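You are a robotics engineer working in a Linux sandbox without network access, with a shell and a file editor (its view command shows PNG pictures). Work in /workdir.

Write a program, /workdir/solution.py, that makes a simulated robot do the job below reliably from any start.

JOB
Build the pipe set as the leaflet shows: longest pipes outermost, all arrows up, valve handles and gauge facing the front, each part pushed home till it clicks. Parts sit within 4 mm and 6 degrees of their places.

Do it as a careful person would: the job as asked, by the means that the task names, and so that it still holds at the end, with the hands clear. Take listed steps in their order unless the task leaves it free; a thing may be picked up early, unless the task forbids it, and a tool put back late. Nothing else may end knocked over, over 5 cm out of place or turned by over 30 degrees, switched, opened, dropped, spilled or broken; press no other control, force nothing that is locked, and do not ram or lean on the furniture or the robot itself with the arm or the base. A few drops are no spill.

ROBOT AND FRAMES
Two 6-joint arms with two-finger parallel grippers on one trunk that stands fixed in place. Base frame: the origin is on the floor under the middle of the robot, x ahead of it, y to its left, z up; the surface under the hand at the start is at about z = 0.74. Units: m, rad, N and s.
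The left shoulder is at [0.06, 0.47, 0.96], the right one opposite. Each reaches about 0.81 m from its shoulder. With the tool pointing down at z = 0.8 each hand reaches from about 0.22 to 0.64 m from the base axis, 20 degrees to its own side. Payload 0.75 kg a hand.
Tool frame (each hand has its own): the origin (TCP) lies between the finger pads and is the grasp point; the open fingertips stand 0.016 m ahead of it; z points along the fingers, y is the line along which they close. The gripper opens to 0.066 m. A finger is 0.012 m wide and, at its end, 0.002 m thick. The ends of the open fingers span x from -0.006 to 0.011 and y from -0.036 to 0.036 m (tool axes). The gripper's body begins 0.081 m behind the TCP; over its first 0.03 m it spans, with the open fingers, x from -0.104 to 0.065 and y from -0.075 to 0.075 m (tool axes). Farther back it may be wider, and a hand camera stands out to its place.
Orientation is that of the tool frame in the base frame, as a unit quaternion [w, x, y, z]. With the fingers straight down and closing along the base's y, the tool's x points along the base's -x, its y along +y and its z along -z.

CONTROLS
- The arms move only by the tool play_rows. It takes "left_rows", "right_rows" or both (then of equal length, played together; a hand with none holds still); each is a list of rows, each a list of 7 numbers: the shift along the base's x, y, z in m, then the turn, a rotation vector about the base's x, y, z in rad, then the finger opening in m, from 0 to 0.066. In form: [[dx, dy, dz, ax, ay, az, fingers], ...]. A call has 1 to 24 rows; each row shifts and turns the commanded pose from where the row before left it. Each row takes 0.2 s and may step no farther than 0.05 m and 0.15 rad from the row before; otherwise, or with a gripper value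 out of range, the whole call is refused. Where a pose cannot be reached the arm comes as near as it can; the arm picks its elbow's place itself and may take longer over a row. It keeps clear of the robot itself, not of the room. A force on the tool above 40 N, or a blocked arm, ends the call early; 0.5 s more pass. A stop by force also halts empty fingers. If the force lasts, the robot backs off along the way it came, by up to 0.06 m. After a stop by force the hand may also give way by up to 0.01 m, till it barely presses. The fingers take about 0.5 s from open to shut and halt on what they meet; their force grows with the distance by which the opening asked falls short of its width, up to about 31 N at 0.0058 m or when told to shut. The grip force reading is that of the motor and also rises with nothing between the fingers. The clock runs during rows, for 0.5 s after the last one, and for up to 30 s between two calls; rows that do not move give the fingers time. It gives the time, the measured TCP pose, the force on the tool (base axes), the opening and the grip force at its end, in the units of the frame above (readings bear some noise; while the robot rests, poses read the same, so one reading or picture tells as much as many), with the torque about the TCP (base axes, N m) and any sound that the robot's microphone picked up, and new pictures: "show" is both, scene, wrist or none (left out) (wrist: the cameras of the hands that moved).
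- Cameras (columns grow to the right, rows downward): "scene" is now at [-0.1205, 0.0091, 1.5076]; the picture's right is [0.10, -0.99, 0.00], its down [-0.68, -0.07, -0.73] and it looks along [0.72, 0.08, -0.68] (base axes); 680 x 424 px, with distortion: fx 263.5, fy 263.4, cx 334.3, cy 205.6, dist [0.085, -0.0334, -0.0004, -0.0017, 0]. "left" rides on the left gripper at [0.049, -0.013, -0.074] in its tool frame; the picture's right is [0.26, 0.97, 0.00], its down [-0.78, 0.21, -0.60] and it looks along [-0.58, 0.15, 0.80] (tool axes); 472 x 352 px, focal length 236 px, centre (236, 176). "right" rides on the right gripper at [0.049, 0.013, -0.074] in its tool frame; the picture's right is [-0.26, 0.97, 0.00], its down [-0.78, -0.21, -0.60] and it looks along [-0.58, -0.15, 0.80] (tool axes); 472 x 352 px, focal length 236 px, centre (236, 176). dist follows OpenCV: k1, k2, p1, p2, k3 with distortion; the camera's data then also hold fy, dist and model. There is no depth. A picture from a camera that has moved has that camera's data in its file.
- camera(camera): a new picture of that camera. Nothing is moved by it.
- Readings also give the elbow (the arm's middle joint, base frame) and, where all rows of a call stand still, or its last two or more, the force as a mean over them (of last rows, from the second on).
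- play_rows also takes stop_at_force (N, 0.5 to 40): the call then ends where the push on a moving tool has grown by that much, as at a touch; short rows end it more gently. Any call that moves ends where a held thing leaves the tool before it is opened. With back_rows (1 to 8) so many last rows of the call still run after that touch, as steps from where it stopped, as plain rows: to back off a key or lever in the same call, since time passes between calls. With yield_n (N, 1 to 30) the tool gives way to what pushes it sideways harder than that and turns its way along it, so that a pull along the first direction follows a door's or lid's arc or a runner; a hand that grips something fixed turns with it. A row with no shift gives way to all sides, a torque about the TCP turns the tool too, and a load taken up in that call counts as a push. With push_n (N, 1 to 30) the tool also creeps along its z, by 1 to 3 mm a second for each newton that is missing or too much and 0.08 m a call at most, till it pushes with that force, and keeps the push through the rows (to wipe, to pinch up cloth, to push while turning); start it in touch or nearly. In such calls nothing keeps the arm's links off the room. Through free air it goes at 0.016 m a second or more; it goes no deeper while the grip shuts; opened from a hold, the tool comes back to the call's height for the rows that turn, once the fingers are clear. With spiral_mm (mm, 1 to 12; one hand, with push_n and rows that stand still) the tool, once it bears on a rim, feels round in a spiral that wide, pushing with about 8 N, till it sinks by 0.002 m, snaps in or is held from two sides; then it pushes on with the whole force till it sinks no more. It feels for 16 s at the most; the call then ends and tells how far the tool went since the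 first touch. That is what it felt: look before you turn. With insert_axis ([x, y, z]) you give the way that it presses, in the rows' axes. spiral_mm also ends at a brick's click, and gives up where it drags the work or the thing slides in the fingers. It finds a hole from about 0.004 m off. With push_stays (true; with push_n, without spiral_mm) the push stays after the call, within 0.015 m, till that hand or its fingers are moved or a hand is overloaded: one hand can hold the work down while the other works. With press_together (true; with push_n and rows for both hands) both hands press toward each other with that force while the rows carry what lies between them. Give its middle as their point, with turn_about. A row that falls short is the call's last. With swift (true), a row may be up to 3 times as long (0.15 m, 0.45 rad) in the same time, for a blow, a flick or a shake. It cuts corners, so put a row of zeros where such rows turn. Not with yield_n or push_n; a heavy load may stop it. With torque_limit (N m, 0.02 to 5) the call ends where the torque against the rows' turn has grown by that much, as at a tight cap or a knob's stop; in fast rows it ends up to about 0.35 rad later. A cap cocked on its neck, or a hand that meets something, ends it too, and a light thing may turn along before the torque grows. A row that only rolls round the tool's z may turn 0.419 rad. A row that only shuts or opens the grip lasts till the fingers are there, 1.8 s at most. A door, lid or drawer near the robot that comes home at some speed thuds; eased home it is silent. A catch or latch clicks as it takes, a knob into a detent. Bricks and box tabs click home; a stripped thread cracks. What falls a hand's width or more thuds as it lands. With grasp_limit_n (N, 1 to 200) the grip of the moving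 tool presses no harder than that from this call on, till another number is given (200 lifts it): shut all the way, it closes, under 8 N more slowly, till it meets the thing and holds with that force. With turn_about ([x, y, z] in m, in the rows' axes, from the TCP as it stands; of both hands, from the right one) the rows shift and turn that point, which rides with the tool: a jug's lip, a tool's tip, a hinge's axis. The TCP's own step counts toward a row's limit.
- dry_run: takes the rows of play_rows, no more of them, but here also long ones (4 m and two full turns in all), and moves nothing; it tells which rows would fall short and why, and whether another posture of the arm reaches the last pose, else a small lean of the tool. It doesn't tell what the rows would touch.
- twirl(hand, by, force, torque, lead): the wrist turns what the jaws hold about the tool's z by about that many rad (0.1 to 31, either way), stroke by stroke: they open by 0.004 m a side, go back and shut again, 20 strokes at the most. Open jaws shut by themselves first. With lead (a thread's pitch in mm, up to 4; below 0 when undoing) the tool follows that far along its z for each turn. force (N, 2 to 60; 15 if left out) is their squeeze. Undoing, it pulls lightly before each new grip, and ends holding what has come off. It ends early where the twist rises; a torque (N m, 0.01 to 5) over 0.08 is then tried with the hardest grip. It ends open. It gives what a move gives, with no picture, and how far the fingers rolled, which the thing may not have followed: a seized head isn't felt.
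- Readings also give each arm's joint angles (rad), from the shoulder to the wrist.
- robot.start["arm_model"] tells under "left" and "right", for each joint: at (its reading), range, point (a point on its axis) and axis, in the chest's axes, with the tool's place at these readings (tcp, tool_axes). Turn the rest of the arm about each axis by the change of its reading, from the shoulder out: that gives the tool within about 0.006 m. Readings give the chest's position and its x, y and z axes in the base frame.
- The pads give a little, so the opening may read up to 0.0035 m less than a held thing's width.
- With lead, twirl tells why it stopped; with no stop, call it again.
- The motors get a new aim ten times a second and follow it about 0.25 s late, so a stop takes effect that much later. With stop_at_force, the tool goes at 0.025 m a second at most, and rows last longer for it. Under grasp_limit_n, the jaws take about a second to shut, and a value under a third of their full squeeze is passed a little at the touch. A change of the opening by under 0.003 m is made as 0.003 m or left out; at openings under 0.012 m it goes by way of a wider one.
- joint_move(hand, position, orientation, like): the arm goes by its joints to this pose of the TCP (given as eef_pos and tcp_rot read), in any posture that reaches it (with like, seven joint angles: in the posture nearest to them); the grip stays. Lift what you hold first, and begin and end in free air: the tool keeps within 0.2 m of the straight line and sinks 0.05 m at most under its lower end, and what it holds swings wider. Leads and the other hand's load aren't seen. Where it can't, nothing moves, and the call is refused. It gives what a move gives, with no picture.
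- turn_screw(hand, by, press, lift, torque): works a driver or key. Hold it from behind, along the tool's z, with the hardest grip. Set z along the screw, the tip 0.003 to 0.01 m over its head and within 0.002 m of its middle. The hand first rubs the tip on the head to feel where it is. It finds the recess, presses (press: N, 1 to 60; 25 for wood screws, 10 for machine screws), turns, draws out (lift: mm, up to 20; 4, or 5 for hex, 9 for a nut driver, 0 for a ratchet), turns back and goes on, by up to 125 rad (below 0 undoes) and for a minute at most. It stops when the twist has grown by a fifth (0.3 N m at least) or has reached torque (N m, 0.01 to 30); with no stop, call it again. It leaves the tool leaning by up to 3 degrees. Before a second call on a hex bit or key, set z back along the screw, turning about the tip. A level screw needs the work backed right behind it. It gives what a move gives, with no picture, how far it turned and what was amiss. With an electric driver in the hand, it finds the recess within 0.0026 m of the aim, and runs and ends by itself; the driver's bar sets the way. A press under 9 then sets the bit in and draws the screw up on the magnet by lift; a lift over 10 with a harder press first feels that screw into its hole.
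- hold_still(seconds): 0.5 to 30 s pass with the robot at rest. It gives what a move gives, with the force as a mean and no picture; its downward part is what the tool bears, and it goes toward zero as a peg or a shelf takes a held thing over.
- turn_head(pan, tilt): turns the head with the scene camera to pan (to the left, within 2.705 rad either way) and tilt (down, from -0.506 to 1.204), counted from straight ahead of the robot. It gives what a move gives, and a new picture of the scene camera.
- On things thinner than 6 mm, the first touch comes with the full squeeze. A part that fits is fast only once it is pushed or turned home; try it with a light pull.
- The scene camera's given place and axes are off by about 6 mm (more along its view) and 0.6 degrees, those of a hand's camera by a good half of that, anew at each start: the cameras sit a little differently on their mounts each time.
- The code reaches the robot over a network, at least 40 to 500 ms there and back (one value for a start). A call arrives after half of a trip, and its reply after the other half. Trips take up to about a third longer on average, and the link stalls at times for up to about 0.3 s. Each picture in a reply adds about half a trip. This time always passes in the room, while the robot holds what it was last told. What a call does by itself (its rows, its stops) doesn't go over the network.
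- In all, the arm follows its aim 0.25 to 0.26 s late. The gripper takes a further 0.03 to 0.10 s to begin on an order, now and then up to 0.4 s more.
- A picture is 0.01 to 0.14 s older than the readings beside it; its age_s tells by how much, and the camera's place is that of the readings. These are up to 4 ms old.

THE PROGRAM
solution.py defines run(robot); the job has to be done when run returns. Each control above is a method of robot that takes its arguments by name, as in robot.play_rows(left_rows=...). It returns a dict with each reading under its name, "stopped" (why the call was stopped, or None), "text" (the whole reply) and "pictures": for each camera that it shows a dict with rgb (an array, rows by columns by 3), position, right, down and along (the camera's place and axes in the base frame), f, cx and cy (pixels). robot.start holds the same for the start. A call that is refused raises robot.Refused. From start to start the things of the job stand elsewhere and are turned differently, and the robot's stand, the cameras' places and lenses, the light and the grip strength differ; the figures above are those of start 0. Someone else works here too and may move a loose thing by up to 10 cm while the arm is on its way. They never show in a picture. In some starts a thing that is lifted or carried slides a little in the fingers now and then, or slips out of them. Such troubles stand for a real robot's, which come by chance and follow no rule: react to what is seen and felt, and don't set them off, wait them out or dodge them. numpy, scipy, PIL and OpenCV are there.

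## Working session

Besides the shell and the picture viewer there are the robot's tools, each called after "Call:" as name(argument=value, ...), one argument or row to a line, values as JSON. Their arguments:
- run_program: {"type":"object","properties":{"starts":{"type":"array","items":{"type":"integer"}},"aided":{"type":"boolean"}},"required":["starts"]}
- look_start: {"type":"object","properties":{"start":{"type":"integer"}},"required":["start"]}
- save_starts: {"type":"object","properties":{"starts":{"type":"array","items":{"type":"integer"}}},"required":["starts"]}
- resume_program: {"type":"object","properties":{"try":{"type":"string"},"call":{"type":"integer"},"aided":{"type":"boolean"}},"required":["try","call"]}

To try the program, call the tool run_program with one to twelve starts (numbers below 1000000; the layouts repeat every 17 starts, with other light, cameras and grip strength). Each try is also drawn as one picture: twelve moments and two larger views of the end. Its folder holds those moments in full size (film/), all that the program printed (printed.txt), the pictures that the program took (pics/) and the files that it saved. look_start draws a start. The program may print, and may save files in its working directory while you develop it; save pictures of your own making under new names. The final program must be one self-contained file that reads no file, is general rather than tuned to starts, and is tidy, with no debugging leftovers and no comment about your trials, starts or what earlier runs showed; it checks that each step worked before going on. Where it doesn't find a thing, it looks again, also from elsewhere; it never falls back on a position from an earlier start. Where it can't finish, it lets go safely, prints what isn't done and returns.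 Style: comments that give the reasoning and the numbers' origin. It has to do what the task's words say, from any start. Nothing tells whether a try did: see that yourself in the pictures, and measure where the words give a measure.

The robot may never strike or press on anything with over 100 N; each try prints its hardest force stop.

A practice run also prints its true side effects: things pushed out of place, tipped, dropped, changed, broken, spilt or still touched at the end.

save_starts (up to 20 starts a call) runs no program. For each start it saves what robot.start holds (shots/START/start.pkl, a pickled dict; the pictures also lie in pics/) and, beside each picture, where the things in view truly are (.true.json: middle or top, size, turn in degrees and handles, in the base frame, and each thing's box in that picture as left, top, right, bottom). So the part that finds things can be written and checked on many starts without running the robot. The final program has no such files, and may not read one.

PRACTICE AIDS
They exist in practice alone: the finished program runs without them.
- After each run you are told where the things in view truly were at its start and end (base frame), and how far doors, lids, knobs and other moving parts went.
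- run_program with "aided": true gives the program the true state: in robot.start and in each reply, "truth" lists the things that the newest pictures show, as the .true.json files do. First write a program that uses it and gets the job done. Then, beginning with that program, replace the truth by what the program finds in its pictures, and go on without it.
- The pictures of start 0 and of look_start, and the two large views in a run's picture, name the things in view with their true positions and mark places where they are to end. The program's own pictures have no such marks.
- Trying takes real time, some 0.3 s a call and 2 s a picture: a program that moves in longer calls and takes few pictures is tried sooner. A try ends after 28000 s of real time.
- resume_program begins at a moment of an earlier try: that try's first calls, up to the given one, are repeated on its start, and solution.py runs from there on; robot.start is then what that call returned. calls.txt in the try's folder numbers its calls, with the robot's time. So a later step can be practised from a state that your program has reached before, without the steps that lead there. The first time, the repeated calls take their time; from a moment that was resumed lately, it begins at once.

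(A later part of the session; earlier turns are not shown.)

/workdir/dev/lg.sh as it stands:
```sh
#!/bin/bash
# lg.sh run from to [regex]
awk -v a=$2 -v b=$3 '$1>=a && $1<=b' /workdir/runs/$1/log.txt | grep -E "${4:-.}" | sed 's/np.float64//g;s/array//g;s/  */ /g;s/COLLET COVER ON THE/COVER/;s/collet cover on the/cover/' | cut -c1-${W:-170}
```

View /workdir/runs/027_start122/film.png

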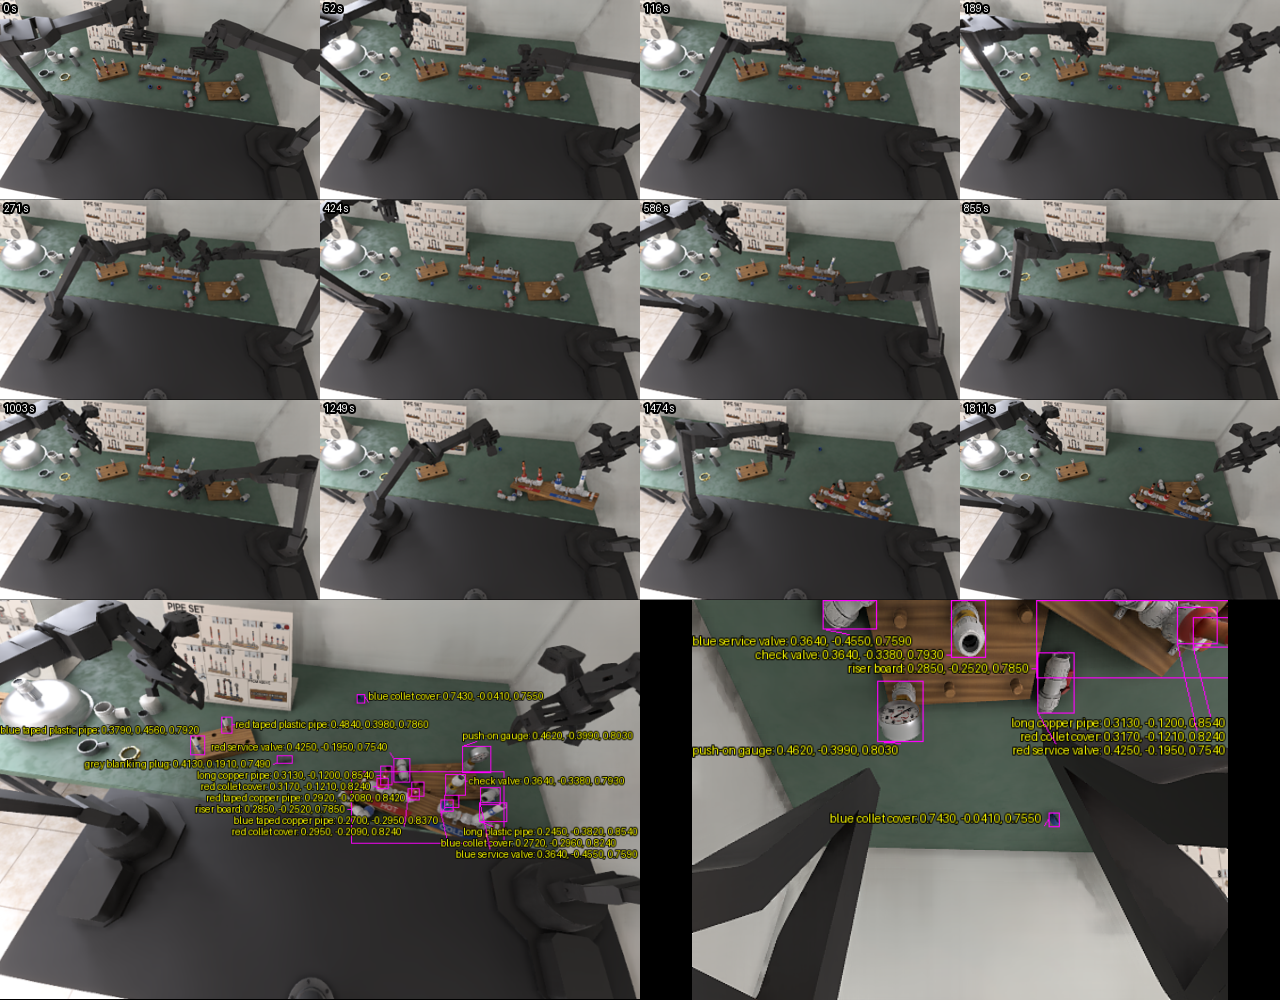

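```bash
cd /workdir/dev; W=200 ./lg.sh 027_start122 360 600 | grep -v "measure\|search 0\|found \[\]" | head -120; cat tr.py; python3 tr.py 027_start122 'blue collet' 0 520 | awk 'NR%6==0' | head -70
```

```text
 360 918s push 31 [-0.3 -4.8 -9.9 -1.9 -0.6 0.8] [ 1.8 3. 23.8]
 360 918s TROUBLE the cover long plastic pipe did not click
 368 942s COVER LONG PLASTIC PIPE seat right 1.43 pitch 43 at [ 6.6 -0.6 15.6] q [ 0.4 0.7 1.4 0.9 0.9 -1.8]
 371 955s watch 0.87
 374 963s refit [ 2.7 -1. -2.8] [ 1.3 11.8 -1.4] [-10. -34. -17. -8. -24. -18. -23.] [25. 83.]
 374 963s support board [398. 562.] 0.71
 374 963s refit [-0.9 0.1 -7.4] [ 0.4 1.6 -0.6] [-16. -36. -29. -25. -19. -14. -29.] [24. 96.]
 374 963s support cover long plastic pipe [24. 96.] 0.25
 374 963s TROUBLE the cover long plastic pipe is not where it was
 383 988s COVER LONG PLASTIC PIPE set_down right 1.05 pitch 0 at [-0.4 -2.7 9.9] q [0.9 0.6 1.8 0. 0.8 0.2]
 386 998s refit [-8.3 0.2 -3.3] [ 0.5 -1.7 -0.9] [-12. -22. -14. -28. -4. -16. -16.] [23. 66.]
 388 1003s set down [-0.5 -0.2 -2.2 -0.2 -0. 0. ] [-1.4 -3.8 12.9]
 397 1021s support cover long plastic pipe [ 42. 219.] 0.19
 397 1021s TROUBLE the cover long plastic pipe is not where it was
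 410 1063s support cover long plastic pipe [129. 256.] 0.5
 410 1063s inspect 2 [ 0. 0.1 -4.5] [-2.7 -0.8 0.2]
 410 1063s COVER LONG PLASTIC PIPE pick right 3.02 pitch 45 at [ 0.6 4.9 12.9] q [ 0.6 0.7 1.9 1.2 0.9 -2.4]
 413 1074s refit [ 0.8 0.5 -0. ] [ 0. 0. -0.] [18. 7. 14. 11. 13.] [52. 96.]
 413 1074s support cover long plastic pipe [52. 96.] 0.53
 415 1078s at [-0.6 0.1 -0.3 0.1 -0.2 -0.1] [-3.6 -4.4 5. ]
 416 1080s width 28.0 29.0 33.3
 418 1083s refit [-1.7 -1.1 4. ] [ 0. -1. -0.] [ 28. -4. 27. 6. -22. 18. 25.] [ 72. 125.]
 418 1083s COVER LONG PLASTIC PIPE seat right 1.23 pitch 44 at [-4.3 -7.8 14.7] q [ 0.9 0.8 1.3 -0.9 1. 1.8]
 420 1093s watch 0.87
 422 1099s refit [-1. -0.8 2. ] [ 0. -2. -0.] [ 32. -19. 31. 27. 3. 27. 23.] [ 74. 119.]
 422 1099s support board [191. 248.] 0.77
 422 1099s refit [-0.3 -0.5 0.5] [-0.2 -0.8 0.2] [32. -7. 35. 34. 34. 33. 35.] [ 94. 158.]
 422 1099s support cover long plastic pipe [ 94. 158.] 0.59
 422 1099s miss [ -2.2 -1.1 112.6 1.4 0.3 -0.5]
 424 1103s support board [187. 246.] 0.76
 424 1103s miss [ 0.2 -0.2 98.5 -0.7 0.6 0.8]
 425 1105s down 86 [ 0.8 1.5 86.1 -0. 0.1 -0. ] [-0.4 -1.7 2.7]
 426 1107s down 74 [ 0.9 1.1 74.9 0.2 0.1 -0.3] [2. 1.7 3.5]
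 427 1111s down 0 [ 0.8 1.4 3.3 0.4 -0.1 -0.3] [-3.1 -4.4 6.4]
 428 1112s push 13 [ 1.4 -0.3 2.6 -0.2 -0.4 -0.3] [-3.4 -4.9 21.6]
 429 1114s push 17 [ 1.3 -0.3 2.2 0. -0.2 -0.4] [-2.6 -5.8 25.1]
 430 1115s push 19 [ 1.4 -0.2 1. 0.2 -0.2 -0.5] [ 0.4 -1.5 25.7]
 431 1117s push 21 [ 1.1 -0.4 1. 0.3 0. -0.5] [ 4.1 1.5 19.5]
 432 1118s push 23 [ 1.1 -0.4 0.8 0.8 0.1 -0.5] [ 8.4 8.2 21.1]
 433 1119s push 25 [-1.5 -0.2 -9.4 0.6 0.9 -0.3] [ 5.3 3.9 26. ]
 433 1119s TROUBLE the cover long plastic pipe did not click
 442 1144s way round red service valve 164.77 
 442 1144s found [('red service valve', ([ 370.2, -186. , 752. ]))]
 442 1144s COVER LONG PLASTIC PIPE seat right 1.1 pitch 43 at [-3. -8.1 14.9] q [ 0.9 0.7 1.5 -1. 0.8 1.7]
 444 1153s watch 0.73
 446 1158s refit [-0.7 -0.2 -1.7] [ 0.9 7.8 -1.2] [ 5. -24. 1. 4. -21. -1. -19.] [23. 53.]
 446 1158s support board [253. 304.] 0.83
 446 1158s refit [ 2.6 0.7 -0.6] [ 0.1 10.6 -0.2] [ 4. -24. -2. 8. -21. -1. 1.] [ 47. 101.]
 446 1158s support cover long plastic pipe [ 47. 101.] 0.46
 446 1158s miss [ -4.7 -10.2 116.2 -23.3 0.1 0.5]
 448 1163s support board [229. 286.] 0.8
 448 1163s miss [ -0.3 -1.2 100.4 3.5 -0.7 0.1]
 450 1166s support board [238. 291.] 0.82
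 450 1166s miss [ 0.2 0.4 99.6 4.2 1.1 0.1]
 452 1170s support board [233. 273.] 0.85
 452 1170s miss [ 0.1 -1.7 96.5 2.7 -1. 0.2]
 454 1174s support board [248. 304.] 0.81
 454 1174s miss [ -1.3 1.5 102.5 1.9 0.5 -0.1]
 455 1176s down 86 [-0.4 -0.4 85.5 0.1 0.1 0.1] [-1.2 -0.4 3.1]
 456 1178s heard thud
 456 1178s down 74 [-1.9 1.9 81.9 0.9 0.2 0.2] [-3. 0.4 9.4]
 457 1183s wiggled [-2. 2.8 81.9 0.5 0. -0.2] [-6.5 -9. 6. ]
 458 1185s down 74 [-2. 3.2 81.8 1.5 0.1 0. ] [0.8 3.7 8.5]
 459 1190s wiggled [-2.2 3.2 81.8 0.4 0.1 -0.6] [-3.9 -6.1 4.8]
 460 1192s down 74 [-2.4 3.4 81.7 1.3 0.3 -0.1] [2.9 5.4 7.3]
 460 1192s TROUBLE the cover long plastic pipe caught on the rim
 469 1216s search 1 3 [('board', ([ 23., 1912.])), ('peg board', ([ 58., 164.])), ('red service valve', None), ('blue service valve', None), ('check valve', None), ('test link', None)]
 474 1258s search 2 5 [('board', ([ 29., 2474.])), ('peg board', ([ 59., 187.])), ('red service valve', None), ('blue service valve', None), ('check valve', None), ('test link', None)]
 474 1258s found [('test link', ([ 322.1, -109.7, 754.3]))]
 475 1289s TROUBLE the part has slipped out
 477 1292s resync left [ 0.2 0.8 0.3 0.1 -5.3 -0.1]
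 487 1319s way round blue service valve 232.52 
 487 1319s way round check valve [29.1 7.8] 
 487 1319s found [('blue service valve', ([ 357.2, -456.6, 757.7])), ('check valve', ([ 358.5, -338.5, 790.6]))]
 491 1337s search 1 5 [('board', ([ 3., 79.])), ('cover long plastic pipe', None), ('red service valve', None), ('test link', None)]
 496 1359s search 2 7 [('board', ([ 15., 556.])), ('cover long plastic pipe', None), ('red service valve', None), ('test link', None)]
 496 1359s way round red service valve -7.01 FLIPPED
 496 1359s found [('red service valve', ([ 420.1, -195.6, 752. ]))]
 501 1385s search 3 9 [('board', ([ 21., 632.])), ('cover long plastic pipe', None), ('test link', None)]
 506 1407s search 4 11 [('board', ([ 30., 1048.])), ('cover long plastic pipe', None), ('test link', None)]
 506 1407s reject cover long plastic pipe [734.8 -41.5 753.1] 0.15 0.47 7.02
 506 1407s reject cover long plastic pipe [734.3 -42. 754.1] 0.14 0.46 7.91
 512 1435s search 5 13 [('board', ([ 42., 1818.])), ('cover long plastic pipe', None), ('test link', None)]
 512 1435s reject cover long plastic pipe [737.2 -44.7 755.2] 0.16 0.46 0.98
 512 1435s reject cover long plastic pipe [734.2 -41.8 753.6] 0.13 0.44 7.42
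 517 1459s search 6 15 [('board', ([ 51., 2803.])), ('cover long plastic pipe', None), ('test link', None)]
 517 1459s found [('cover long plastic pipe', ([739.6, -43. , 752.8]))]
 521 1482s search 7 17 [('board', ([ 56., 3261.])), ('test link', None)]
 526 1509s search 8 19 [('board', ([ 63., 3944.])), ('test link', None)]
 531 1537s search 9 21 [('board', ([ 66., 4065.])), ('test link', None)]
 536 1564s search 10 23 [('board', ([ 65., 4111.])), ('test link', None)]
 536 1564s TROUBLE the board is nowhere to be seen
 550 1626s search 1 5 [('board', ([ 3., 216.])), ('test link', None)]
 554 1642s search 2 7 [('board', ([ 8., 337.])), ('test link', None)]
 554 1642s reject test link [272. -56. 753.9] 0.39 0.47 -1.23
 554 1642s found [('test link', ([272. , -55.9, 753.9]))]
 559 1665s search 3 9 [('board', ([ 11., 339.])), ('test link', ([269., 549.]))]
 559 1665s reject test link [272. -55.9 753.9] 0.4 0.48 -1.2
 559 1665s reject test link [272. -55.9 753.9] 0.4 0.48 -1.24
 563 1685s search 4 11 [('board', ([ 18., 690.])), ('test link', ([290., 603.]))]
 563 1685s reject test link [272.2 -55. 752.9] 0.3 0.43 -1.94
 569 1715s search 5 13 [('board', ([ 26., 1575.]))]
 574 1734s search 6 15 [('board', ([ 38., 2405.]))]
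 578 1751s search 7 17 [('board', ([ 48., 3365.]))]
 583 1767s search 8 19 [('board', ([ 54., 3882.]))]
 587 1782s search 9 21 [('board', ([ 54., 4030.]))]
 592 1800s search 10 23 [('board', ([ 59., 4387.]))]
 592 1800s TROUBLE the board is nowhere to be seen
"""tr.py run name from to: truth of a thing call by call"""
import hook,sys,re
L=hook.readlog('/workdir/runs/'+sys.argv[1]);last={}
for x in L:
  if int(sys.argv[3])<=x[0]<=int(sys.argv[4]):
    for t in x[3].get('truth') or []:
        if re.search(sys.argv[2],t['name']):
            s=(t['centre'],t['yaw'],t['tilt'])
            if s!=last.get(t['name']): print(x[0],t['name'][:12],*s,x[3].get('heard') or '')
            last[t['name']]=s
2 blue collet  [0.365, 0.127, 0.747] 34.0 0 
5 blue collet  [0.365, 0.127, 0.747] 34.0 0 
8 blue collet  [0.365, 0.127, 0.747] 34.0 0 
11 blue collet  [0.365, 0.127, 0.747] 34.0 0 
14 blue collet  [0.365, 0.127, 0.747] 34.0 0 
17 blue collet  [0.365, 0.127, 0.747] 34.0 0 
20 blue collet  [0.365, 0.127, 0.747] 34.0 0 
23 blue collet  [0.365, 0.127, 0.747] 34.0 0 
26 blue collet  [0.365, 0.127, 0.747] 34.0 0 
29 blue collet  [0.365, 0.127, 0.747] 34.0 0 
32 blue collet  [0.365, 0.127, 0.747] 34.0 0 
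35 blue collet  [0.365, 0.127, 0.747] 34.0 0 
38 blue collet  [0.365, 0.127, 0.747] 34.0 0 
41 blue collet  [0.365, 0.127, 0.747] 34.0 0 
44 blue collet  [0.365, 0.127, 0.747] 34.0 0 
47 blue collet  [0.365, 0.127, 0.747] 34.0 0 
50 blue collet  [0.365, 0.127, 0.747] 34.0 0 
53 blue collet  [0.365, 0.127, 0.747] 34.0 0 
56 blue collet  [0.365, 0.127, 0.747] 34.0 0 
59 blue collet  [0.365, 0.127, 0.747] 34.0 0 
62 blue collet  [0.365, 0.127, 0.747] 34.0 0 
65 blue collet  [0.365, 0.127, 0.747] 34.0 0 
68 blue collet  [0.365, 0.127, 0.747] 34.0 0 
71 blue collet  [0.365, 0.127, 0.747] 34.0 0 
74 blue collet  [0.365, 0.127, 0.747] 34.0 0 
77 blue collet  [0.365, 0.127, 0.747] 34.0 0 
80 blue collet  [0.365, 0.127, 0.747] 34.0 0 
83 blue collet  [0.365, 0.127, 0.747] 34.0 0 
86 blue collet  [0.365, 0.127, 0.747] 34.0 0 
89 blue collet  [0.365, 0.127, 0.747] 34.0 0 
92 blue collet  [0.365, 0.127, 0.747] 34.0 0 
95 blue collet  [0.365, 0.127, 0.747] 34.0 0 
98 blue collet  [0.365, 0.127, 0.747] 34.0 0 
101 blue collet  [0.365, 0.127, 0.747] 34.0 0 
104 blue collet  [0.365, 0.127, 0.747] 34.0 0 
107 blue collet  [0.365, 0.127, 0.747] 34.0 0 
110 blue collet  [0.365, 0.127, 0.747] 34.0 0 
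113 blue collet  [0.365, 0.127, 0.747] 34.0 0 
116 blue collet  [0.365, 0.127, 0.747] 34.0 0 
119 blue collet  [0.365, 0.127, 0.747] 34.0 0 
122 blue collet  [0.365, 0.127, 0.747] 34.0 0 
125 blue collet  [0.365, 0.127, 0.747] 34.0 0 
128 blue collet  [0.365, 0.127, 0.747] 34.0 0 
131 blue collet  [0.365, 0.127, 0.747] 34.0 0 
134 blue collet  [0.365, 0.127, 0.747] 34.0 0 
137 blue collet  [0.365, 0.127, 0.747] 34.0 0 
140 blue collet  [0.365, 0.127, 0.747] 34.0 0 
143 blue collet  [0.365, 0.127, 0.747] 34.0 0 
146 blue collet  [0.365, 0.127, 0.747] 34.0 0 
149 blue collet  [0.365, 0.127, 0.747] 34.0 0 
152 blue collet  [0.365, 0.127, 0.747] 34.0 0 
155 blue collet  [0.365, 0.127, 0.747] 34.0 0 
158 blue collet  [0.365, 0.127, 0.747] 34.0 0 
161 blue collet  [0.365, 0.127, 0.747] 34.0 0 
164 blue collet  [0.365, 0.127, 0.747] 34.0 0 
167 blue collet  [0.365, 0.127, 0.747] 34.0 0 
170 blue collet  [0.365, 0.127, 0.747] 34.0 0 
173 blue collet  [0.365, 0.127, 0.747] 34.0 0 
176 blue collet  [0.365, 0.127, 0.747] 34.0 0 
179 blue collet  [0.365, 0.127, 0.747] 34.0 0 snap
182 blue collet  [0.365, 0.127, 0.747] 34.0 0 
185 blue collet  [0.365, 0.127, 0.747] 34.0 0 
188 blue collet  [0.365, 0.127, 0.747] 34.0 0 
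191 blue collet  [0.365, 0.127, 0.747] 34.0 0 
194 blue collet  [0.365, 0.127, 0.747] 34.0 0 
197 blue collet  [0.365, 0.127, 0.747] 34.0 0 
200 blue collet  [0.365, 0.127, 0.747] 34.0 0 
203 blue collet  [0.365, 0.127, 0.747] 34.0 0 
206 blue collet  [0.365, 0.127, 0.747] 34.0 0 
209 blue collet  [0.365, 0.127, 0.747] 34.0 0 
```

```bash
cd /workdir/dev; wc -l s/*.py; cat s/pa_work.py | sed -n 1,330p
```

```text
   167 s/p1_maths.py
   292 s/p2_shapes.py
   232 s/p3_arms.py
   180 s/p4_views.py
   174 s/p5_fit.py
   236 s/p6_find.py
   161 s/p7_space.py
   184 s/p8_world.py
   253 s/p9_grips.py
   554 s/pa_work.py
    87 s/pb_job.py
  2520 total
# ----------------------------------------------------------------------------------------------
# Picking up, setting down and pushing home.
# ----------------------------------------------------------------------------------------------

BACK = pose(-STAND_OFF * Z)
IN_HAND = leave([2.5, 1, 2.5], [3, 5, 3])  # the pads centre a part, but it may slide and swing between them
BETWEEN_ARMS = leave(3, 1.5)               # how far the two arms differ on where a thing is
NEAR = 4 * MM                              # the last gap between a part and what it goes in
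ROLLS = np.outer([-1, 1], [8, 16, 30, 45, 60]).ravel()  # degrees; a fit finds a handle from about 10 off, a dial from 5
# A fitting clicks at 15 to 24 N, and the joints' friction takes up some of each push. The pads slide
# from about 20 N on, by 2 mm for each newton too many, so the steps are small there.
PUSHES, HARDEST_PUSH = (13, 17, *range(19, 32, 2), *range(34, 54, 4)), 31
FINGERTIP = np.array([8, 0, 16]) * MM  # the lowest corner of leaning fingers
PRESSING_OPENING = 13 * MM             # too wide for the tips to wedge in a bore, narrow enough for the plug's head


def foot(part):
    return part.pose()[:3, 3]


def miss(part):
    """How far the part's foot is from home, and how it is turned, in the axes of its seat."""
    return twist_between(np.eye(4), inv(part.base.pose() @ part.seat) @ part.pose())


def tool_at(part, gap):
    """The pose of the holding hand that has the part so far above its home."""
    return part.base.pose() @ pose(gap * Z) @ part.seat @ inv(part.local)


def confirm(thing, tallies):
    """Make sure that a fit has found enough of the edges of a thing and of what sits in it."""
    tally = sum(tally for t, tally in tallies.items() if thing in t.lineage())
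    LOG('      support', thing.name, tally.round(), tally[0] / (tally[1] + 1))  #D
    if gone(tally):
        raise Trouble("the %s is not where it was" % thing.name)


class Hands(World):
    def refit(self, views, part, freedom):
        """Fit a part from where it is thought to be and from around there, and keep the best.

        Each start has a handicap, in edge points. That of a roll or of a pipe's twin is high: where a
        handle, dial or end is hidden, what is known from earlier pictures should stand.
        """
        tried, before = [], part.local
        offsets = 2.4 * np.diag(freedom)[freedom >= leave(2, 4)]
        starts = [(before, 0), *((moved(before, offset, np.zeros(3)), 4) for offset in (*offsets, *-offsets))]
        if part.wings:
            starts += [(before @ pose(R=spin(2, roll * DEG)), min(4 + abs(roll), 20)) for roll in ROLLS]
        elif part.shape.flip is not None:
            starts += [(before @ twin, 20) for twin in part.shape.twins]
        for start, handicap in starts:
            part.local = start
            tallies = fit(views, {part: freedom}, self.scene, 10, slack=dict.fromkeys(views, 0))
            found, due = tallies[part]
            tried.append((found - 0.35 * due - handicap, part.local, tallies))
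        _, part.local, tallies = max(tried, key=lambda t: t[0])
        LOG('    refit', (apply(part.local, part.middle) - apply(before, part.middle)) / MM, twist_between(before, part.local)[3:] / DEG, np.round([t[0] for t in tried]), tallies[part].round())  #D
        return tallies

    def inspect(self, part):
        """Look closely at a part that is not held: is it still there, and which way round is it?"""
        T = part.pose()
        # From the side, so that its outline tells most, and with the handle or dial in view.
        views = self.look_at(apply(T, part.shape.points[::len(part.shape.points) // 40]), 0.09 + part.shape.radius, 2,
                             lambda d: np.exp(-2 * (d @ T[:3, 2]) ** 2) * (1.3 - part.front * d @ T[:3, 1]) * (d[:, 2] > 0.25))
        if views:
            best_twin(views, part, self.scene, 8)
            confirm(part, fit(views, {part: self.freedom(part, 2, 3)}, self.scene, 4))
            if angle_between(T[:3, :3].ravel(), part.pose()[:3, :3].ravel()) > 0.3:
                part.clues = None
            turn_right_way(views, part, self.scene)
            self.stand_straight(part)
            LOG('    inspect', len(views), (part.centre() - apply(T, part.middle)) / MM, twist_between(T, part.pose())[3:] / DEG)  #D

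    def grasp(self, part, move, freedom):
        """Shut the fingers on a part that rests. A last picture from the hand itself takes out the arm's own error."""
        arm = move.arm
        confirm(part, self.refit(self.pictures(arm), part, freedom))
        goal = part.pose() @ move.grip
        if norm(twist_between(arm.T, goal)[3:]) > 20 * DEG:  # then there may be no room for the hand
            raise Trouble("the %s lies another way than planned" % part.name)
        arm.way_out, arm.release = goal @ BACK, move.opening
        self.straight(arm, goal @ pose(-0.03 * Z))
        self.straight(arm, goal, speed=0.01)
        self.settle(arm, goal)
        LOG('      at', twist_between(arm.T, goal) / leave(1, 1), arm.force)  #D
        self.set_opening(arm, 0)
        LOG('      width', arm.width / MM, move.width / MM, arm.squeeze)  #D
        if abs(arm.width + 2 * MM - move.width) > 4 * MM:  # the pads give by about 2 mm
            raise Trouble("the fingers missed the " + part.name)
        arm.held, arm.fumbles, part.parent, part.local = part, 0, arm, inv(move.grip)

    def let_go(self, arm, parent, T):
        """Open the fingers and draw them back; the part is then in that thing, at that pose."""
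        arm.held.attach(parent, T)
        arm.held, arm.way_out = None, arm.T @ BACK
        self.relax(arm)
        self.set_opening(arm, arm.release)
        self.back_off(arm)

    def back_off(self, arm):
        goal, arm.way_out = arm.way_out, None
        self.straight(arm, goal, speed=0.015)

    def look_in_hand(self, arm):
        self.refit(self.pictures(arm), arm.held, IN_HAND)

    def pick(self, part, move):
        arm = move.arm
        self.go(arm, joints_for(arm.side, move.place @ move.grip @ BACK), move.opening)
        self.grasp(part, move, self.freedom(part, 2, 1))
        arm.way_out = pose(move.rise * Z) @ arm.T
        self.back_off(arm)
        self.look_in_hand(arm)

    def take_over(self, part, move):
        arm, giver = move.arm, self.other(move.arm)
        self.go(giver, joints_for(giver.side, move.place @ inv(part.local)))
        self.look_in_hand(giver)
        self.go(arm, joints_for(arm.side, part.pose() @ move.grip @ BACK), move.opening, park=False)
        local = part.local
        part.attach(self.table)  # for the taker it is a thing that rests in the air
        try:
            self.grasp(part, move, BETWEEN_ARMS)
        except Trouble:
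            # Of what the taker has seen only the roll is kept; the rest bears its own arm's error.
            roll = rotvec((inv(giver.T @ local) @ part.pose())[:3, :3])[2]
            part.parent, part.local = giver, local @ pose(R=spin(2, roll))
            raise
        arm.way_out = None
        self.let_go(giver, arm, part.pose())
        self.look_in_hand(arm)

    def set_down(self, part, move):
        arm, part.local = move.arm, inv(move.grip)
        self.go(arm, joints_for(arm.side, pose(LIFT * Z) @ move.place @ move.grip))
        self.look_in_hand(arm)
        goal = move.place @ inv(part.local)
        arm.way_out = arm.T
        self.straight(arm, pose(0.01 * Z) @ goal)
        # The joints are soft, so a touch shows as the hand staying above its aim.
        for depth in np.arange(4, 24, 4) * MM:
            self.straight(arm, pose(-depth * Z) @ goal, speed=0.004)
            LOG('    set down', twist_between(arm.T, goal) / leave(1, 1), arm.force)  #D
            if arm.T[2, 3] > goal[2, 3] - depth + 2 * MM:
                return self.let_go(arm, self.table, move.place)
        raise Trouble("the %s did not touch the table" % part.name)

    def watch(self, arm, part):
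        """Bring the other hand's camera to see the joint from another side. Gives the arms that look."""
        other, T = self.other(arm), part.pose()
        points = apply(T, np.vstack([part.shape.points[::len(part.shape.points) // 12],
                                     *(8 * MM * ring(1, 1) + z * Z for z in (0, -HOVER, -HOVER - 0.015))]))
        own = unit(apply(arm.T, arm.camera()[:3, 3]) - part.centre())
        # A hard push aims 3 cm beyond home, and the robot refuses an aim that is in the other arm.
        descent = joints_for(arm.side, pose(-np.linspace(0, part.travel + HOVER + 0.03, 4)[:, None] * Z) @ arm.T)

        def liking(d):
            across = 1.05 - (unit(d * [1, 1, 0]) @ unit(own * [1, 1, 0])) ** 2
            roll = np.clip(part.roll_sight(own @ T[:3, :3]) + part.roll_sight(d @ T[:3, :3]), 0.03, 0.6)
            return across * roll * np.exp(-((d[:, 2] - 0.3) / 0.45) ** 2) * (1.6 - part.front * d @ T[:3, 1])

        q, seen = self.viewpoint(other, points, 0.13, liking, descent)
        LOG('    watch', seen)  #D
        if seen < 0.3:
            return [arm]
        self.go(other, q, park=False)
        return [arm, other]

    def measure(self, views, part, freedom, board_shift):
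        """Fit the part and what it goes in. The first camera is taken as right, so its arm's error drops out."""
        board = part.base.lineage()[-2]
        free = {part: freedom, part.base: leave(0.4, 0.5), board: leave([1, 1, 0.7], [0.1, 0.1, 0.25]) * board_shift}
        before = {t: t.local for t in free}  #D
        tallies = fit(views, free, self.scene, 10, slack=dict(zip(views, (0, leave(2.5, 0.4)))))
        LOG('    measure', *[(np.r_[apply(t.local, t.middle) - apply(b, t.middle), twist_between(b, t.local)[3:]] / leave(1, 1), round(support(tallies[t]), 2)) for t, b in before.items()])  #D
        confirm(board, tallies)
        return tallies

    def line_up(self, arms, part):
        """From hovering over the seat, come down to a small gap, in line with it."""
        views = self.pictures(*arms)
        self.refit(views[:1], part, IN_HAND)
        self.measure(views, part, IN_HAND, 3)
        confirm(part, self.refit(views, part, IN_HAND))
        turn_right_way(views, part, self.scene)
        LOG('    miss', miss(part) / leave(1, 1))  #D
        if norm(miss(part)[3:]) > 25 * DEG:
            raise Trouble("the %s is held another way than planned" % part.name)
        for _ in range(4):
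            # Coming down to the gap leaves the joints' friction as it will be on the way in.
            self.straight(arms[0], tool_at(part, part.travel + 0.012), tool_at(part, part.travel + NEAR), speed=0.005)
            self.measure(self.pictures(*arms), part, IN_HAND, 1.5)
            LOG('    miss', miss(part) / leave(1, 1))  #D
            if norm(miss(part)[:2]) < 1.1 * MM and norm(miss(part)[3:]) < 1.5 * DEG:
                break

    def lower(self, arm, part):
        """Go down by stages. A socket's rim is met at once and a cover's lip 12 mm later, so check after each."""
        def down_to(gap):
            self.play({arm: arm.rows_along(paced(arm.side, arm.line(tool_at(part, gap)), 0.005))})
            LOG('    down', round(gap / MM), miss(part) / leave(1, 1), arm.force)  #D
            return miss(part)[2]

        circles = spin(2, np.arange(24) * 50 * DEG)[..., 0] * np.linspace(1, 4, 24)[:, None] - 4 * Z
        for aim, needed in part.travel - np.array([(9, 4), (22, 15 if part.travel > DEPTH * MM else 10)]) * MM:
            wiggles = 0
            while down_to(aim) > needed:
                if wiggles == 2:
                    raise Trouble("the %s caught on the rim" % part.name)
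                # Widening circles with a light touch let it slip in.
                self.play({arm: arm.rows_along(joints_for(arm.side, pose(circles * MM) @ tool_at(part, miss(part)[2])))})
                LOG('    wiggled', miss(part) / leave(1, 1), arm.force)  #D
                wiggles += 1
        down_to(0)

    def push(self, arm, home, point):
        """Push down on a point, harder each time, till the click. Well beyond home it is the pads that slide.

        Tells whether something bore the push.
        """
        q, borne = joints_for(arm.side, home), 0
        for force in PUSHES:
            if self.clicked or norm(arm.force) > HARDEST_PUSH or arm.T[2, 3] < home[2, 3] - 5 * MM:
                break
            self.play({arm: arm.rows_along([q] * 3, arm.give(-force * Z, point=point))})
            borne = max(borne, arm.force[2])
            LOG('    push', force, twist_between(home, arm.T) / leave(1, 1), arm.force)  #D
        return borne > PUSHES[0]

    def press(self, arm, part):
        """Push a part home with the fingertips on its top, which takes more than the pads' friction does."""
        crown, n = apply(part.pose(), part.crown), 1500
        R = tool_axes(RNG.uniform(-np.pi, np.pi, n), RNG.uniform(0, 1.2, n))
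        T = pose(crown - R @ FINGERTIP, R)
        Q = joints_for(arm.side, T)
        costs = awkwardness(Q, T) + norm((Q - arm.q) * JOINT_LEVERS)
        some, fingers = np.argsort(costs)[:200], np.full(200, PRESSING_OPENING)
        costs = costs[some] + tightness(self.space(arm, [part], []), T[some], fingers, fingers, np.full(200, 2 * HOVER))
        if np.isfinite(costs.min()):
            touch = T[some[costs.argmin()]]
            LOG('    press', costs.min(), joints_for(arm.side, touch))  #D
            self.go(arm, joints_for(arm.side, pose(2 * HOVER * Z) @ touch), arm.opening)
            self.set_opening(arm, PRESSING_OPENING)
            arm.way_out = arm.T
            self.straight(arm, pose(NEAR * Z) @ touch, speed=0.01)
            self.push(arm, touch, crown)
            self.back_off(arm)
            self.set_opening(arm, arm.release)

    def seat(self, part, move):
        arm, part.local = move.arm, inv(move.grip)
        self.go(arm, joints_for(arm.side, tool_at(part, part.travel + HOVER)))
        arms = self.watch(arm, part)
        arm.way_out = arm.T
        self.line_up(arms, part)
        self.clicked = False
        try:
            self.lower(arm, part)
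            borne = self.push(arm, tool_at(part, 0), foot(part))
            if not borne or part.crown is None:
                raise Trouble("the %s did not click" % part.name)
        except Trouble:
            if not self.clicked:  # once it has clicked it is fast, and pulling at it would lift the board
                raise
        try:
            self.let_go(arm, part.base, part.base.pose() @ part.seat)
            self.measure(self.pictures(*arms), part, leave([1, 1, 3], [2, 2, 4]), 3)
            part.off = miss(part)
            LOG('    check', miss(part) / leave(1, 1))  #D
            # A part that has clicked cannot be turned, so one that has turned too far is taken up anew.
            if not self.clicked and part.front * abs(part.off[5]) < 2.5 * DEG:
                self.press(arm, part)
        finally:
            if not self.clicked:
                part.attach(self.table)
        if not self.clicked:
            raise Trouble("the %s did not click" % part.name)

    def recover(self):
        """Find out what the hands still hold, and get them out of tight spots."""
        for arm in self.arms:
            if arm.held and arm.width < EMPTY:
                part, arm.held, self.focus = arm.held, None, arm.held.centre()
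                part.parent, part.local = self.table, None
        for arm in self.arms:
            if not arm.held and arm.opening <= PRESSING_OPENING:
                self.set_opening(arm, max(arm.release, arm.width + 0.012))
            if arm.way_out is not None:
                self.back_off(arm)


# ----------------------------------------------------------------------------------------------
# Deciding what to do next.
# ----------------------------------------------------------------------------------------------

HARD = 2.8             # a pick that costs more has little room for the hand, or is at the end of the arm's reach
COVER_LEAN = 46 * DEG  # fingers that are more level cannot take a cover from the table
SOCKET_REACH = 0.67    # about as far from a shoulder as such fingers get
SLIDE = leave([200, 200, 0], [0, 0, 25])


class Fitter(Hands):
    def __init__(self, robot):
        self.board, holders, self.parts = pipe_set()
        super().__init__(robot, [self.board, *holders, *self.parts])
        self.unsure = False  # whether the scene has to be looked at again before going on
        self.cleared = []    # the pairs of a part and a neighbour that has been moved for its sake
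        self.board_steps = 0

    @property
    def loose(self):
        return [part for part in self.parts if part.parent is self.table and part.local is not None]

    @contextmanager
    def supposing(self, places):
        """For the time being, have things in other places: {thing: (parent, pose there)}."""
        before = {thing: (thing.parent, thing.local) for thing in places}
        try:
            for thing, place in places.items():
                thing.parent, thing.local = place
            yield
        finally:
            for thing, place in before.items():
                thing.parent, thing.local = place

    def free_spots(self, part):
        """Places on the near side of the table with room for a part and a hand, well spread."""
```

```bash
cd /workdir/dev; sed -n 330,554p s/pa_work.py; cat s/pb_job.py
```

```text
        """Places on the near side of the table with room for a part and a hand, well spread."""
        points = np.vstack([self.strange, *(apply(t.pose(), t.shape.points[::3]) for t in self.scene if t is not part)])
        grid = np.mgrid[0.27:0.48:0.02, -0.45:0.45:0.02].reshape(2, -1).T
        # The table's edge gets a wider berth than things do, as a part may roll.
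        gap = np.minimum(tree_of(points[:, :2]).query(grid)[0], grid[:, 0] - self.edge - 0.025)
        gap -= norm(part.shape.points[:, :2]).max()
        worth, spots = np.where(gap > 0.02, np.minimum(gap, 0.07) - 0.08 * abs(grid[:, 1]) + 1, 0), []
        while worth.any() and len(spots) < 10:
            spots.append(grid[worth.argmax()])
            worth[norm(grid - spots[-1]) < 0.08] = 0
        return spots

    def rise(self, part):
        """How far a part must be lifted to come free; one that has dropped onto its seat has the farthest to go."""
        on_seat = norm(miss(part)[:2]) < 0.01 and abs(miss(part)[2]) < part.travel
        return max(LIFT, on_seat * (part.travel + HOVER - miss(part)[2]))

    def next_move(self, part, aside, daring=0):
        # Straight to its seat if that is easy; else by way of standing it up; else by way of laying it down, too.
        turns = spin(2, TURNS[::3])
        standing, lying = turns if part.front else turns[:1], turns @ spin(0, np.resize([-1, 1], 8) * np.pi / 2)
        stages = [(ways, part.shape.points) for ways in ([], standing, lying)]
        if part.parent in self.arms:  # whatever the grip, fingers that point down can let go just over the table
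            below = apply(inv(part.local), FINGERTIP + 3 * MM * Z)
            stages.append((tool_axes(TURNS[::3], 0) @ part.local[:3, :3], np.vstack([part.shape.points, below])))
        for brush in np.array([0, 2, 4, 6]) * MM:
            spaces = [self.space(arm, [part], [], brush) for arm in self.arms]
            rests = [part.pose(), part.base.pose() @ part.seat]
            for ways, points in stages[aside:]:
                for spot, R in itertools.product(self.free_spots(part) if len(ways) else [], ways):
                    rests.append(self.table.local @ pose(np.r_[spot - R[:2] @ part.middle, -(points @ R[2]).min()], R))
                rises = np.r_[self.rise(part), part.travel + HOVER, [LIFT] * (len(rests) - 2)]
                planner = Planner(spaces, part, np.array(rests), rises, daring)
                if not planner.holder and np.isinf(planner.picking_cost()):
                    break
                move = planner.best_move(aside)
                if move.cost < (np.inf if len(ways) else SET_DOWN_COST + 3):
                    LOG('    brush', brush / MM) if brush else 0  #D
                    return move
        raise Trouble("neither hand can take the %s to its place" % part.name)

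    def difficulty(self, part, without=(), margin=0, lean=np.pi):
        """What it costs to pick the part up, were those things not there; up to twice what counts as hard."""
        spaces = [self.space(arm, [part, *without], [], -margin) for arm in self.arms]
        return min(Planner(spaces, part, np.array([part.pose()] * 2), np.full(2, self.rise(part))).picking_cost(lean), 2 * HARD)

    def covers_difficulty(self):
        """What it costs to put the covers on the long pipes, which of all steps needs the board nearest."""
        with self.supposing({part: (part.base, part.seat) for part in self.parts[:8]}):
            return max(self.difficulty(cover, self.loose, lean=COVER_LEAN) for cover in self.parts[6:8])

    def in_the_way(self, part):
        """A loose neighbour that makes it hard to pick the part up, and is itself easier to take."""
        cost = self.difficulty(part)
        for other in sorted(self.loose, key=lambda p: norm(p.centre() - part.centre()))[1:4] if cost > HARD else ():
            if (part, other) not in self.cleared and max(self.difficulty(part, [other]), self.difficulty(other)) < cost - 1:
                self.cleared.append((part, other))
                return other

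    def better_board_place(self):
        """Where the board should go if a socket is out of reach or it bars the way to a part.

        Gives that pose, or None if it may stay, and the loose parts that are in its way.
        """
        board, now = self.board, self.board.pose()
        barred = [part for part in self.loose if self.difficulty(part, self.loose) > 1.8 * HARD
                  and self.difficulty(part, [*self.loose, board]) < 1.8 * HARD]
        twists = np.vstack([np.zeros(6), RNG.uniform(-1, 1, (4000, 6)) * RNG.uniform(0, 1, (4000, 1)) * SLIDE])
        places = moved(now, twists, now[:3, 3])
        sockets = apply(places, [part.seat[:3, 3] for part in self.parts if part.base is board])
        reach = np.min([norm((sockets - shoulder)[..., :2]) for shoulder in SHOULDER.values()], 0).max(1)
        if not barred and reach[0] < SOCKET_REACH + 0.02 and self.covers_difficulty() < 0.7 * HARD:
            return None, []
        others = {t: apply(t.pose(), t.shape.points) for t in self.scene if board not in t.lineage()} | {None: self.strange}
        outlines = [p[thinned(p * [1, 1, 0], 8 * MM)] for p in others.values()]

        def gaps(twist):
            """The gap between the board, moved by that much, and each other thing, seen from above."""
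            back = inv(moved(now, twist, now[:3, 3]))
            return np.array([(abs(apply(back, p)[:, :2]) - BOARD_HALF).max(1).min(initial=1) for p in outlines])

        least, tried = np.minimum(gaps(twists[0]) - MM, 8 * MM), []
        overhang = self.edge + 0.06 - sockets[..., 0].min(1)  # the board reaches about that far beyond its sockets
        costs = 100 * np.maximum([reach - SOCKET_REACH, overhang], 0).sum(0) + norm(twists * [8, 8, 0, 0, 0, 2])
        for k in np.argsort(costs + bool(barred) * RNG.uniform(0, 3, len(costs)) * (costs > costs[0])):
            sweep = np.array([gaps(share * twists[k]) for share in (0.25, 0.5, 0.75, 1)])
            struck = (sweep < least).any(0)
            in_way = list(itertools.compress(others, struck))
            if set(in_way) <= set(self.loose) - set(barred):
                with self.supposing({board: (None, places[k])}):
                    picks = sum(self.difficulty(part, self.loose, 6 * MM) for part in barred)  # it won't land exactly
                    picks += self.covers_difficulty()
                tried.append((costs[k] + picks + np.exp(-sweep[-1, ~struck] / 0.015).sum() + len(in_way), k, in_way))
            if len(tried) > 80:
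                break
        _, k, in_way = min(tried)
        LOG('  board', [p.name for p in barred], reach[0], np.array([t[0] for t in sorted(tried)[:4]]), twists[k] / leave(1, 1), reach[k], [p.name for p in in_way])  #D
        return places[k] if k else None, in_way

    def slide_board(self, goal):
        """Draw the board over the table by one of its inner sockets."""
        board, self.focus = self.board, self.board.centre()
        spaces = [self.space(arm, [board], []) for arm in self.arms]
        move = Planner(spaces, board, np.array([board.pose(), goal, goal]), np.zeros(3)).best_move(aside=True)
        if np.isinf(move.cost):
            raise Trouble("neither hand can slide the board")
        arm = move.arm
        LOG('BOARD slide', arm.side, move.cost)  #D
        self.go(arm, joints_for(arm.side, move.place @ move.grip @ BACK), move.opening)
        self.grasp(board, move, RESTING)
        try:
            self.straight(arm, goal @ move.grip, speed=0.008)
            LOG('    slid', twist_between(arm.T, goal @ move.grip) / leave(1, 1), arm.force)  #D
        finally:
            self.let_go(arm, self.table, board.pose())
        self.unsure, self.focus = True, board.centre()

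    def put_straight(self):
        """Undo what the last fit bent to suit one arm."""
        T = self.board.local
        self.board.local = pose(T[:3, 3] * [1, 1, 0], spin(2, np.arctan2(T[1, 0], T[0, 0])))
        for done in (part for part in self.parts if part.parent is part.base):
            done.local = done.seat
        for part in self.loose:
            self.stand_straight(part)

    def persist(self, step, *details):
        """Repeat a step till it tells that it is done. It is given the number of troubles that it has had."""
        troubles = 0
        for _ in range(30):
            try:
                if self.board.local is not None:
                    self.put_straight()
                CHECK(self)  #D
                if self.unsure and self.scene:
                    self.recover()
                    self.search(self.focus)
                self.unsure = False
                if step(troubles, *details):
                    return
            except Trouble as trouble:
                LOG('TROUBLE', trouble)  #D
                self.unsure, troubles = True, troubles + 1
                for arm in self.arms:
                    arm.fumbles += 1
                if troubles > 7:
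                    raise
                print("Looking again: %s." % trouble)
        raise Trouble("the work goes round in circles")

    def begin(self, troubles):
        """Survey the table; what is not found then is searched for."""
        if not self.scene:
            self.take_in(self.survey())
        self.unsure = len(self.scene) < len(self.things)
        return not self.unsure

    def put_aside(self, part):
        """Move a part to a free spot. That is only meant to help, so the work goes on if it has to stay."""
        try:
            self.persist(self.advance, part, True)
        except Trouble:
            if part.parent is not self.table:
                raise

    def place_board(self, troubles):
        """One step of bringing the board to where it leaves room and is within reach. After six it stays as it is."""
        goal, in_way = self.better_board_place()
        self.board_steps += 1
        if goal is None or self.board_steps > 6:
            return True
        for part in in_way:
            self.put_aside(part)
        if not in_way:
            self.slide_board(goal)
        return False

    def sort_out(self):
        """Before anything is built, see to it that each part can be taken when its turn comes."""
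        # Of two covers of one colour, the one nearer to the outer pipe goes there.
        for inner, outer in itertools.combinations(self.parts, 2):
            if inner.shape is outer.shape:
                with self.supposing({outer.base: (self.board, outer.base.seat)}):
                    if norm(inner.centre() - outer.base.centre()) < norm(outer.centre() - outer.base.centre()):
                        inner.local, outer.local = outer.local, inner.local
        for k, part in enumerate(self.parts):
            with self.supposing({done: (done.base, done.seat) for done in self.parts[:k]}):
                later = self.difficulty(part, self.loose)
            if later > HARD and self.difficulty(part, self.loose) < later - 0.5:
                self.put_aside(part)

    def advance(self, troubles, part, aside=False):
        """One move of a part towards its seat, or aside to a free spot. Tells whether it has got there."""
        if part.parent is part.base:
            return True
        if part.parent is self.table:
            self.focus = part.centre()
            self.inspect(part)
            neighbour = not aside and self.in_the_way(part)
            if neighbour:
                self.put_aside(neighbour)
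                return False
        # A grip that has failed twice is given up: the part is set down and taken anew.
        move = self.next_move(part, aside or part.parent in self.arms and part.parent.fumbles == 2, 0.4 * troubles)
        T = move.place @ move.grip  #D
        LOG(part.name.upper(), 'ASIDE' * aside, move.kind, move.arm.side, move.cost, 'pitch', round(np.degrees(np.arctan2(-T[2, 0], -T[2, 2]))), 'at', apply(move.grip, [.003, 0, .004]) / MM, 'q', joints_for(move.arm.side, T))  #D
        self.focus = move.place[:3, 3]
        getattr(self, move.kind)(part, move)
        return aside and move.kind == "set_down"

    def build(self):
        self.persist(self.begin)
        self.persist(self.place_board)
        self.sort_out()
        for part in self.parts:
            self.persist(self.advance, part)

    def withdraw(self):
        """Put down what is still held, and take both hands away from the work."""
        for arm in 4 * self.arms:  # a round that finds nothing left to do moves nothing
            with suppress(Trouble):
                self.recover()
                if arm.held:
                    self.set_down(arm.held, self.next_move(arm.held, aside=True))
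                self.park(arm)
# ----------------------------------------------------------------------------------------------
# The job.
# ----------------------------------------------------------------------------------------------

NUT, WAIST = 29.4, 22  # across a fitting's ribbed nut, and across its body
COVER_FOOT = 22.5        # where a cover comes to rest, counted from the foot of its pipe
ROUND_Z, ROUND_X = spin(2, TURNS) @ Y, spin(0, TURNS) @ Y


def on_axis(lines, *rows):
    """Sites to grip on a part's own axis, from rows of height, width and cost."""
    return [((0, 0, height), lines, width, cost) for height, width, cost in rows]


def pipe(name, length, body, tape, base, seat):
    if length < 90:  # the tape of the shortest pipes is in their middle, so only its arrows tell which end is up
        shape = Shape(pipe_solids(length, body, tape), flip=Y, signs=((-9, 9), (-9, 9), (length - 39.5, length - 33)))
    else:  # the others look much the same when turned over about their tape
        shape = Shape(pipe_solids(length, body, tape), flip=Y)
        shape.twins = [pose((length - TAPE.sum()) * MM * Z) @ shape.flip]
    # Held near its middle, a pipe does not swing in the fingers.
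    sites = on_axis([Y], *((h, 2 * PIPE_RADIUS, ((h - 0.6 * length) / 35) ** 2) for h in range(length - 12, 20, -11)))
    return Part(name, shape, tape, sites=sites, base=base, seat=pose(np.array(seat) * MM))


def top_of(thing):
    """Where, on its axis, the next part's foot comes to lie: a socket's depth below its top."""
    return np.array([0, 0, round(2 * thing.shape.centre[2] / MM) - DEPTH])


def pipe_set():
    """The board, the two holders, and the parts in the leaflet's order."""
    board = Part("board", Shape(board_solids(), [np.pi * Z]), front=True, flat=True,
                 sites=[((x, RUN_Y, RUN_Z + BEND - 18), ROUND_Z, NUT, 0) for x in (-PITCH / 2, PITCH / 2)])
    holders = [Thing("pipe stand", Shape(pipe_stand_solids()), flat=True),
               Thing("peg board", Shape(peg_board_solids(), [np.pi * Z]), flat=True)]

    def fitting(name, shape, key, base, sites, **more):
        return Part(name, shape, key, sites=sites, base=base, seat=pose(top_of(base) * MM), crown=2 * shape.centre * Z, **more)

    risers = [pipe(name, length, body, tape, board, (x * PITCH, RUN_Y, RUN_Z + BEND - DEPTH))
              for name, length, body, tape, x in (
                  ("red taped copper pipe", 94, COPPER, RED, -0.5), ("blue taped copper pipe", 82, COPPER, BLUE, 0.5),
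                  ("long copper pipe", 118, COPPER, RED, -1.5), ("long plastic pipe", 118, WHITE, BLUE, 1.5))]
    rings = {colour: Shape(cover_solids(colour), [np.pi * Y]) for colour in (RED, BLUE)}
    covers = [Part("collet cover on the " + riser.name, rings[riser.key], riser.key,
                   sites=on_axis([Y], (6, 29, 0), (8, 29, 0.2)), base=riser, seat=pose(COVER_FOOT * MM * Z),
                   travel=(top_of(riser)[2] + DEPTH - COVER_FOOT) * MM) for riser in risers]
    rolls = [a * DEG * Z for a in (-90, -60, -30, 30, 60, 90)]
    # Nuts are best held high, so that pads that slide in a push stay on them.
    body = on_axis(ROUND_Z, (16, NUT, 1.3), (20, NUT, 0.3), (38, WAIST, 0), (57, NUT, 1), (62, NUT, 0.2))
    body += [((0, -6.3, 38), [Y, -Y], 35.3, 1.5)]
    valves = [fitting(name, Shape(valve_solids(riser.key), rolls, Y), riser.key, riser, body, front=True, wings=[-Y])
              for name, riser in zip(("red service valve", "blue service valve"), risers)]
    check = fitting("check valve", Shape(check_valve_solids(), flip=Y, signs=((-13, 13), (-13, 13), (42, 49))),
                    YELLOW, risers[2], on_axis([Y], (20, NUT, 0.3), (41, 25.2, 0), (68, NUT, 0.3)))
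    # Held by its flat faces, the gauge squares up to the fingers.
    dial = Shape(gauge_solids(), rolls[1:], Z, ((-12, 12), (-14, -12), (65, 89)))
    sites = [((0, -1, height), [Y, -Y], 25, 0) for height in (70, 84)] + on_axis(ROUND_Z, (20, NUT, 1.5), (38, 22, 2.5))
    gauge = fitting("gauge", dial, YELLOW, risers[3], sites, front=True, wings=[X, -X])
    uppers = [pipe("red taped plastic pipe", 82, WHITE, RED, valves[0], top_of(valves[0])),
              pipe("blue taped plastic pipe", 94, WHITE, BLUE, valves[1], top_of(valves[1]))]
    plug = fitting("blanking plug", Shape(plug_solids(), [np.pi * Y]), GREY, check,
                   on_axis([Y], (38, 20, 0), (42, 20, 0.2), (16, 15, 0.5)) + on_axis([Z, -Z], (24, 48, 2)))
    # It is the red end of the link that clicks, and of a push on the blue half that end gets little.
    nuts = [((side * x, 0, z), lines, NUT, cost + 2 * (side > 0)) for side in (-1, 1)
            for x, z, lines, cost in ((23, BEND, ROUND_X, 0), (17, BEND, ROUND_X, 0.8), (45, 12, ROUND_Z, 2))]
    bridge = fitting("test link", Shape(bridge_solids()), RED, uppers[0], nuts, front=True)
    bridge.seat[0, 3], bridge.crown[0] = PITCH / 2 * MM, -25 * MM
    return board, holders, [*risers, *covers, *valves, check, gauge, *uppers, plug, bridge]


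def run(robot):
    fitter = Fitter(robot)
    try:
        fitter.build()
    except Trouble as trouble:
        print("Stopped: %s." % trouble)
    finally:
        fitter.withdraw()
    for part in fitter.parts:
        if part.parent is not part.base:
            print("Not done: the %s is not fitted." % part.name)
        elif part.off is not None and (norm(part.off[:3]) > 4 * MM or norm(part.off[3:]) > 6 * DEG):
            print("In doubt: the %s clicked, but looks %.0f mm and %.0f degrees off."
                  % (part.name, norm(part.off[:3]) / MM, norm(part.off[3:]) / DEG))
    print("%d of %d parts have clicked home." % (sum(p.parent is p.base for p in fitter.parts), len(fitter.parts)))
```

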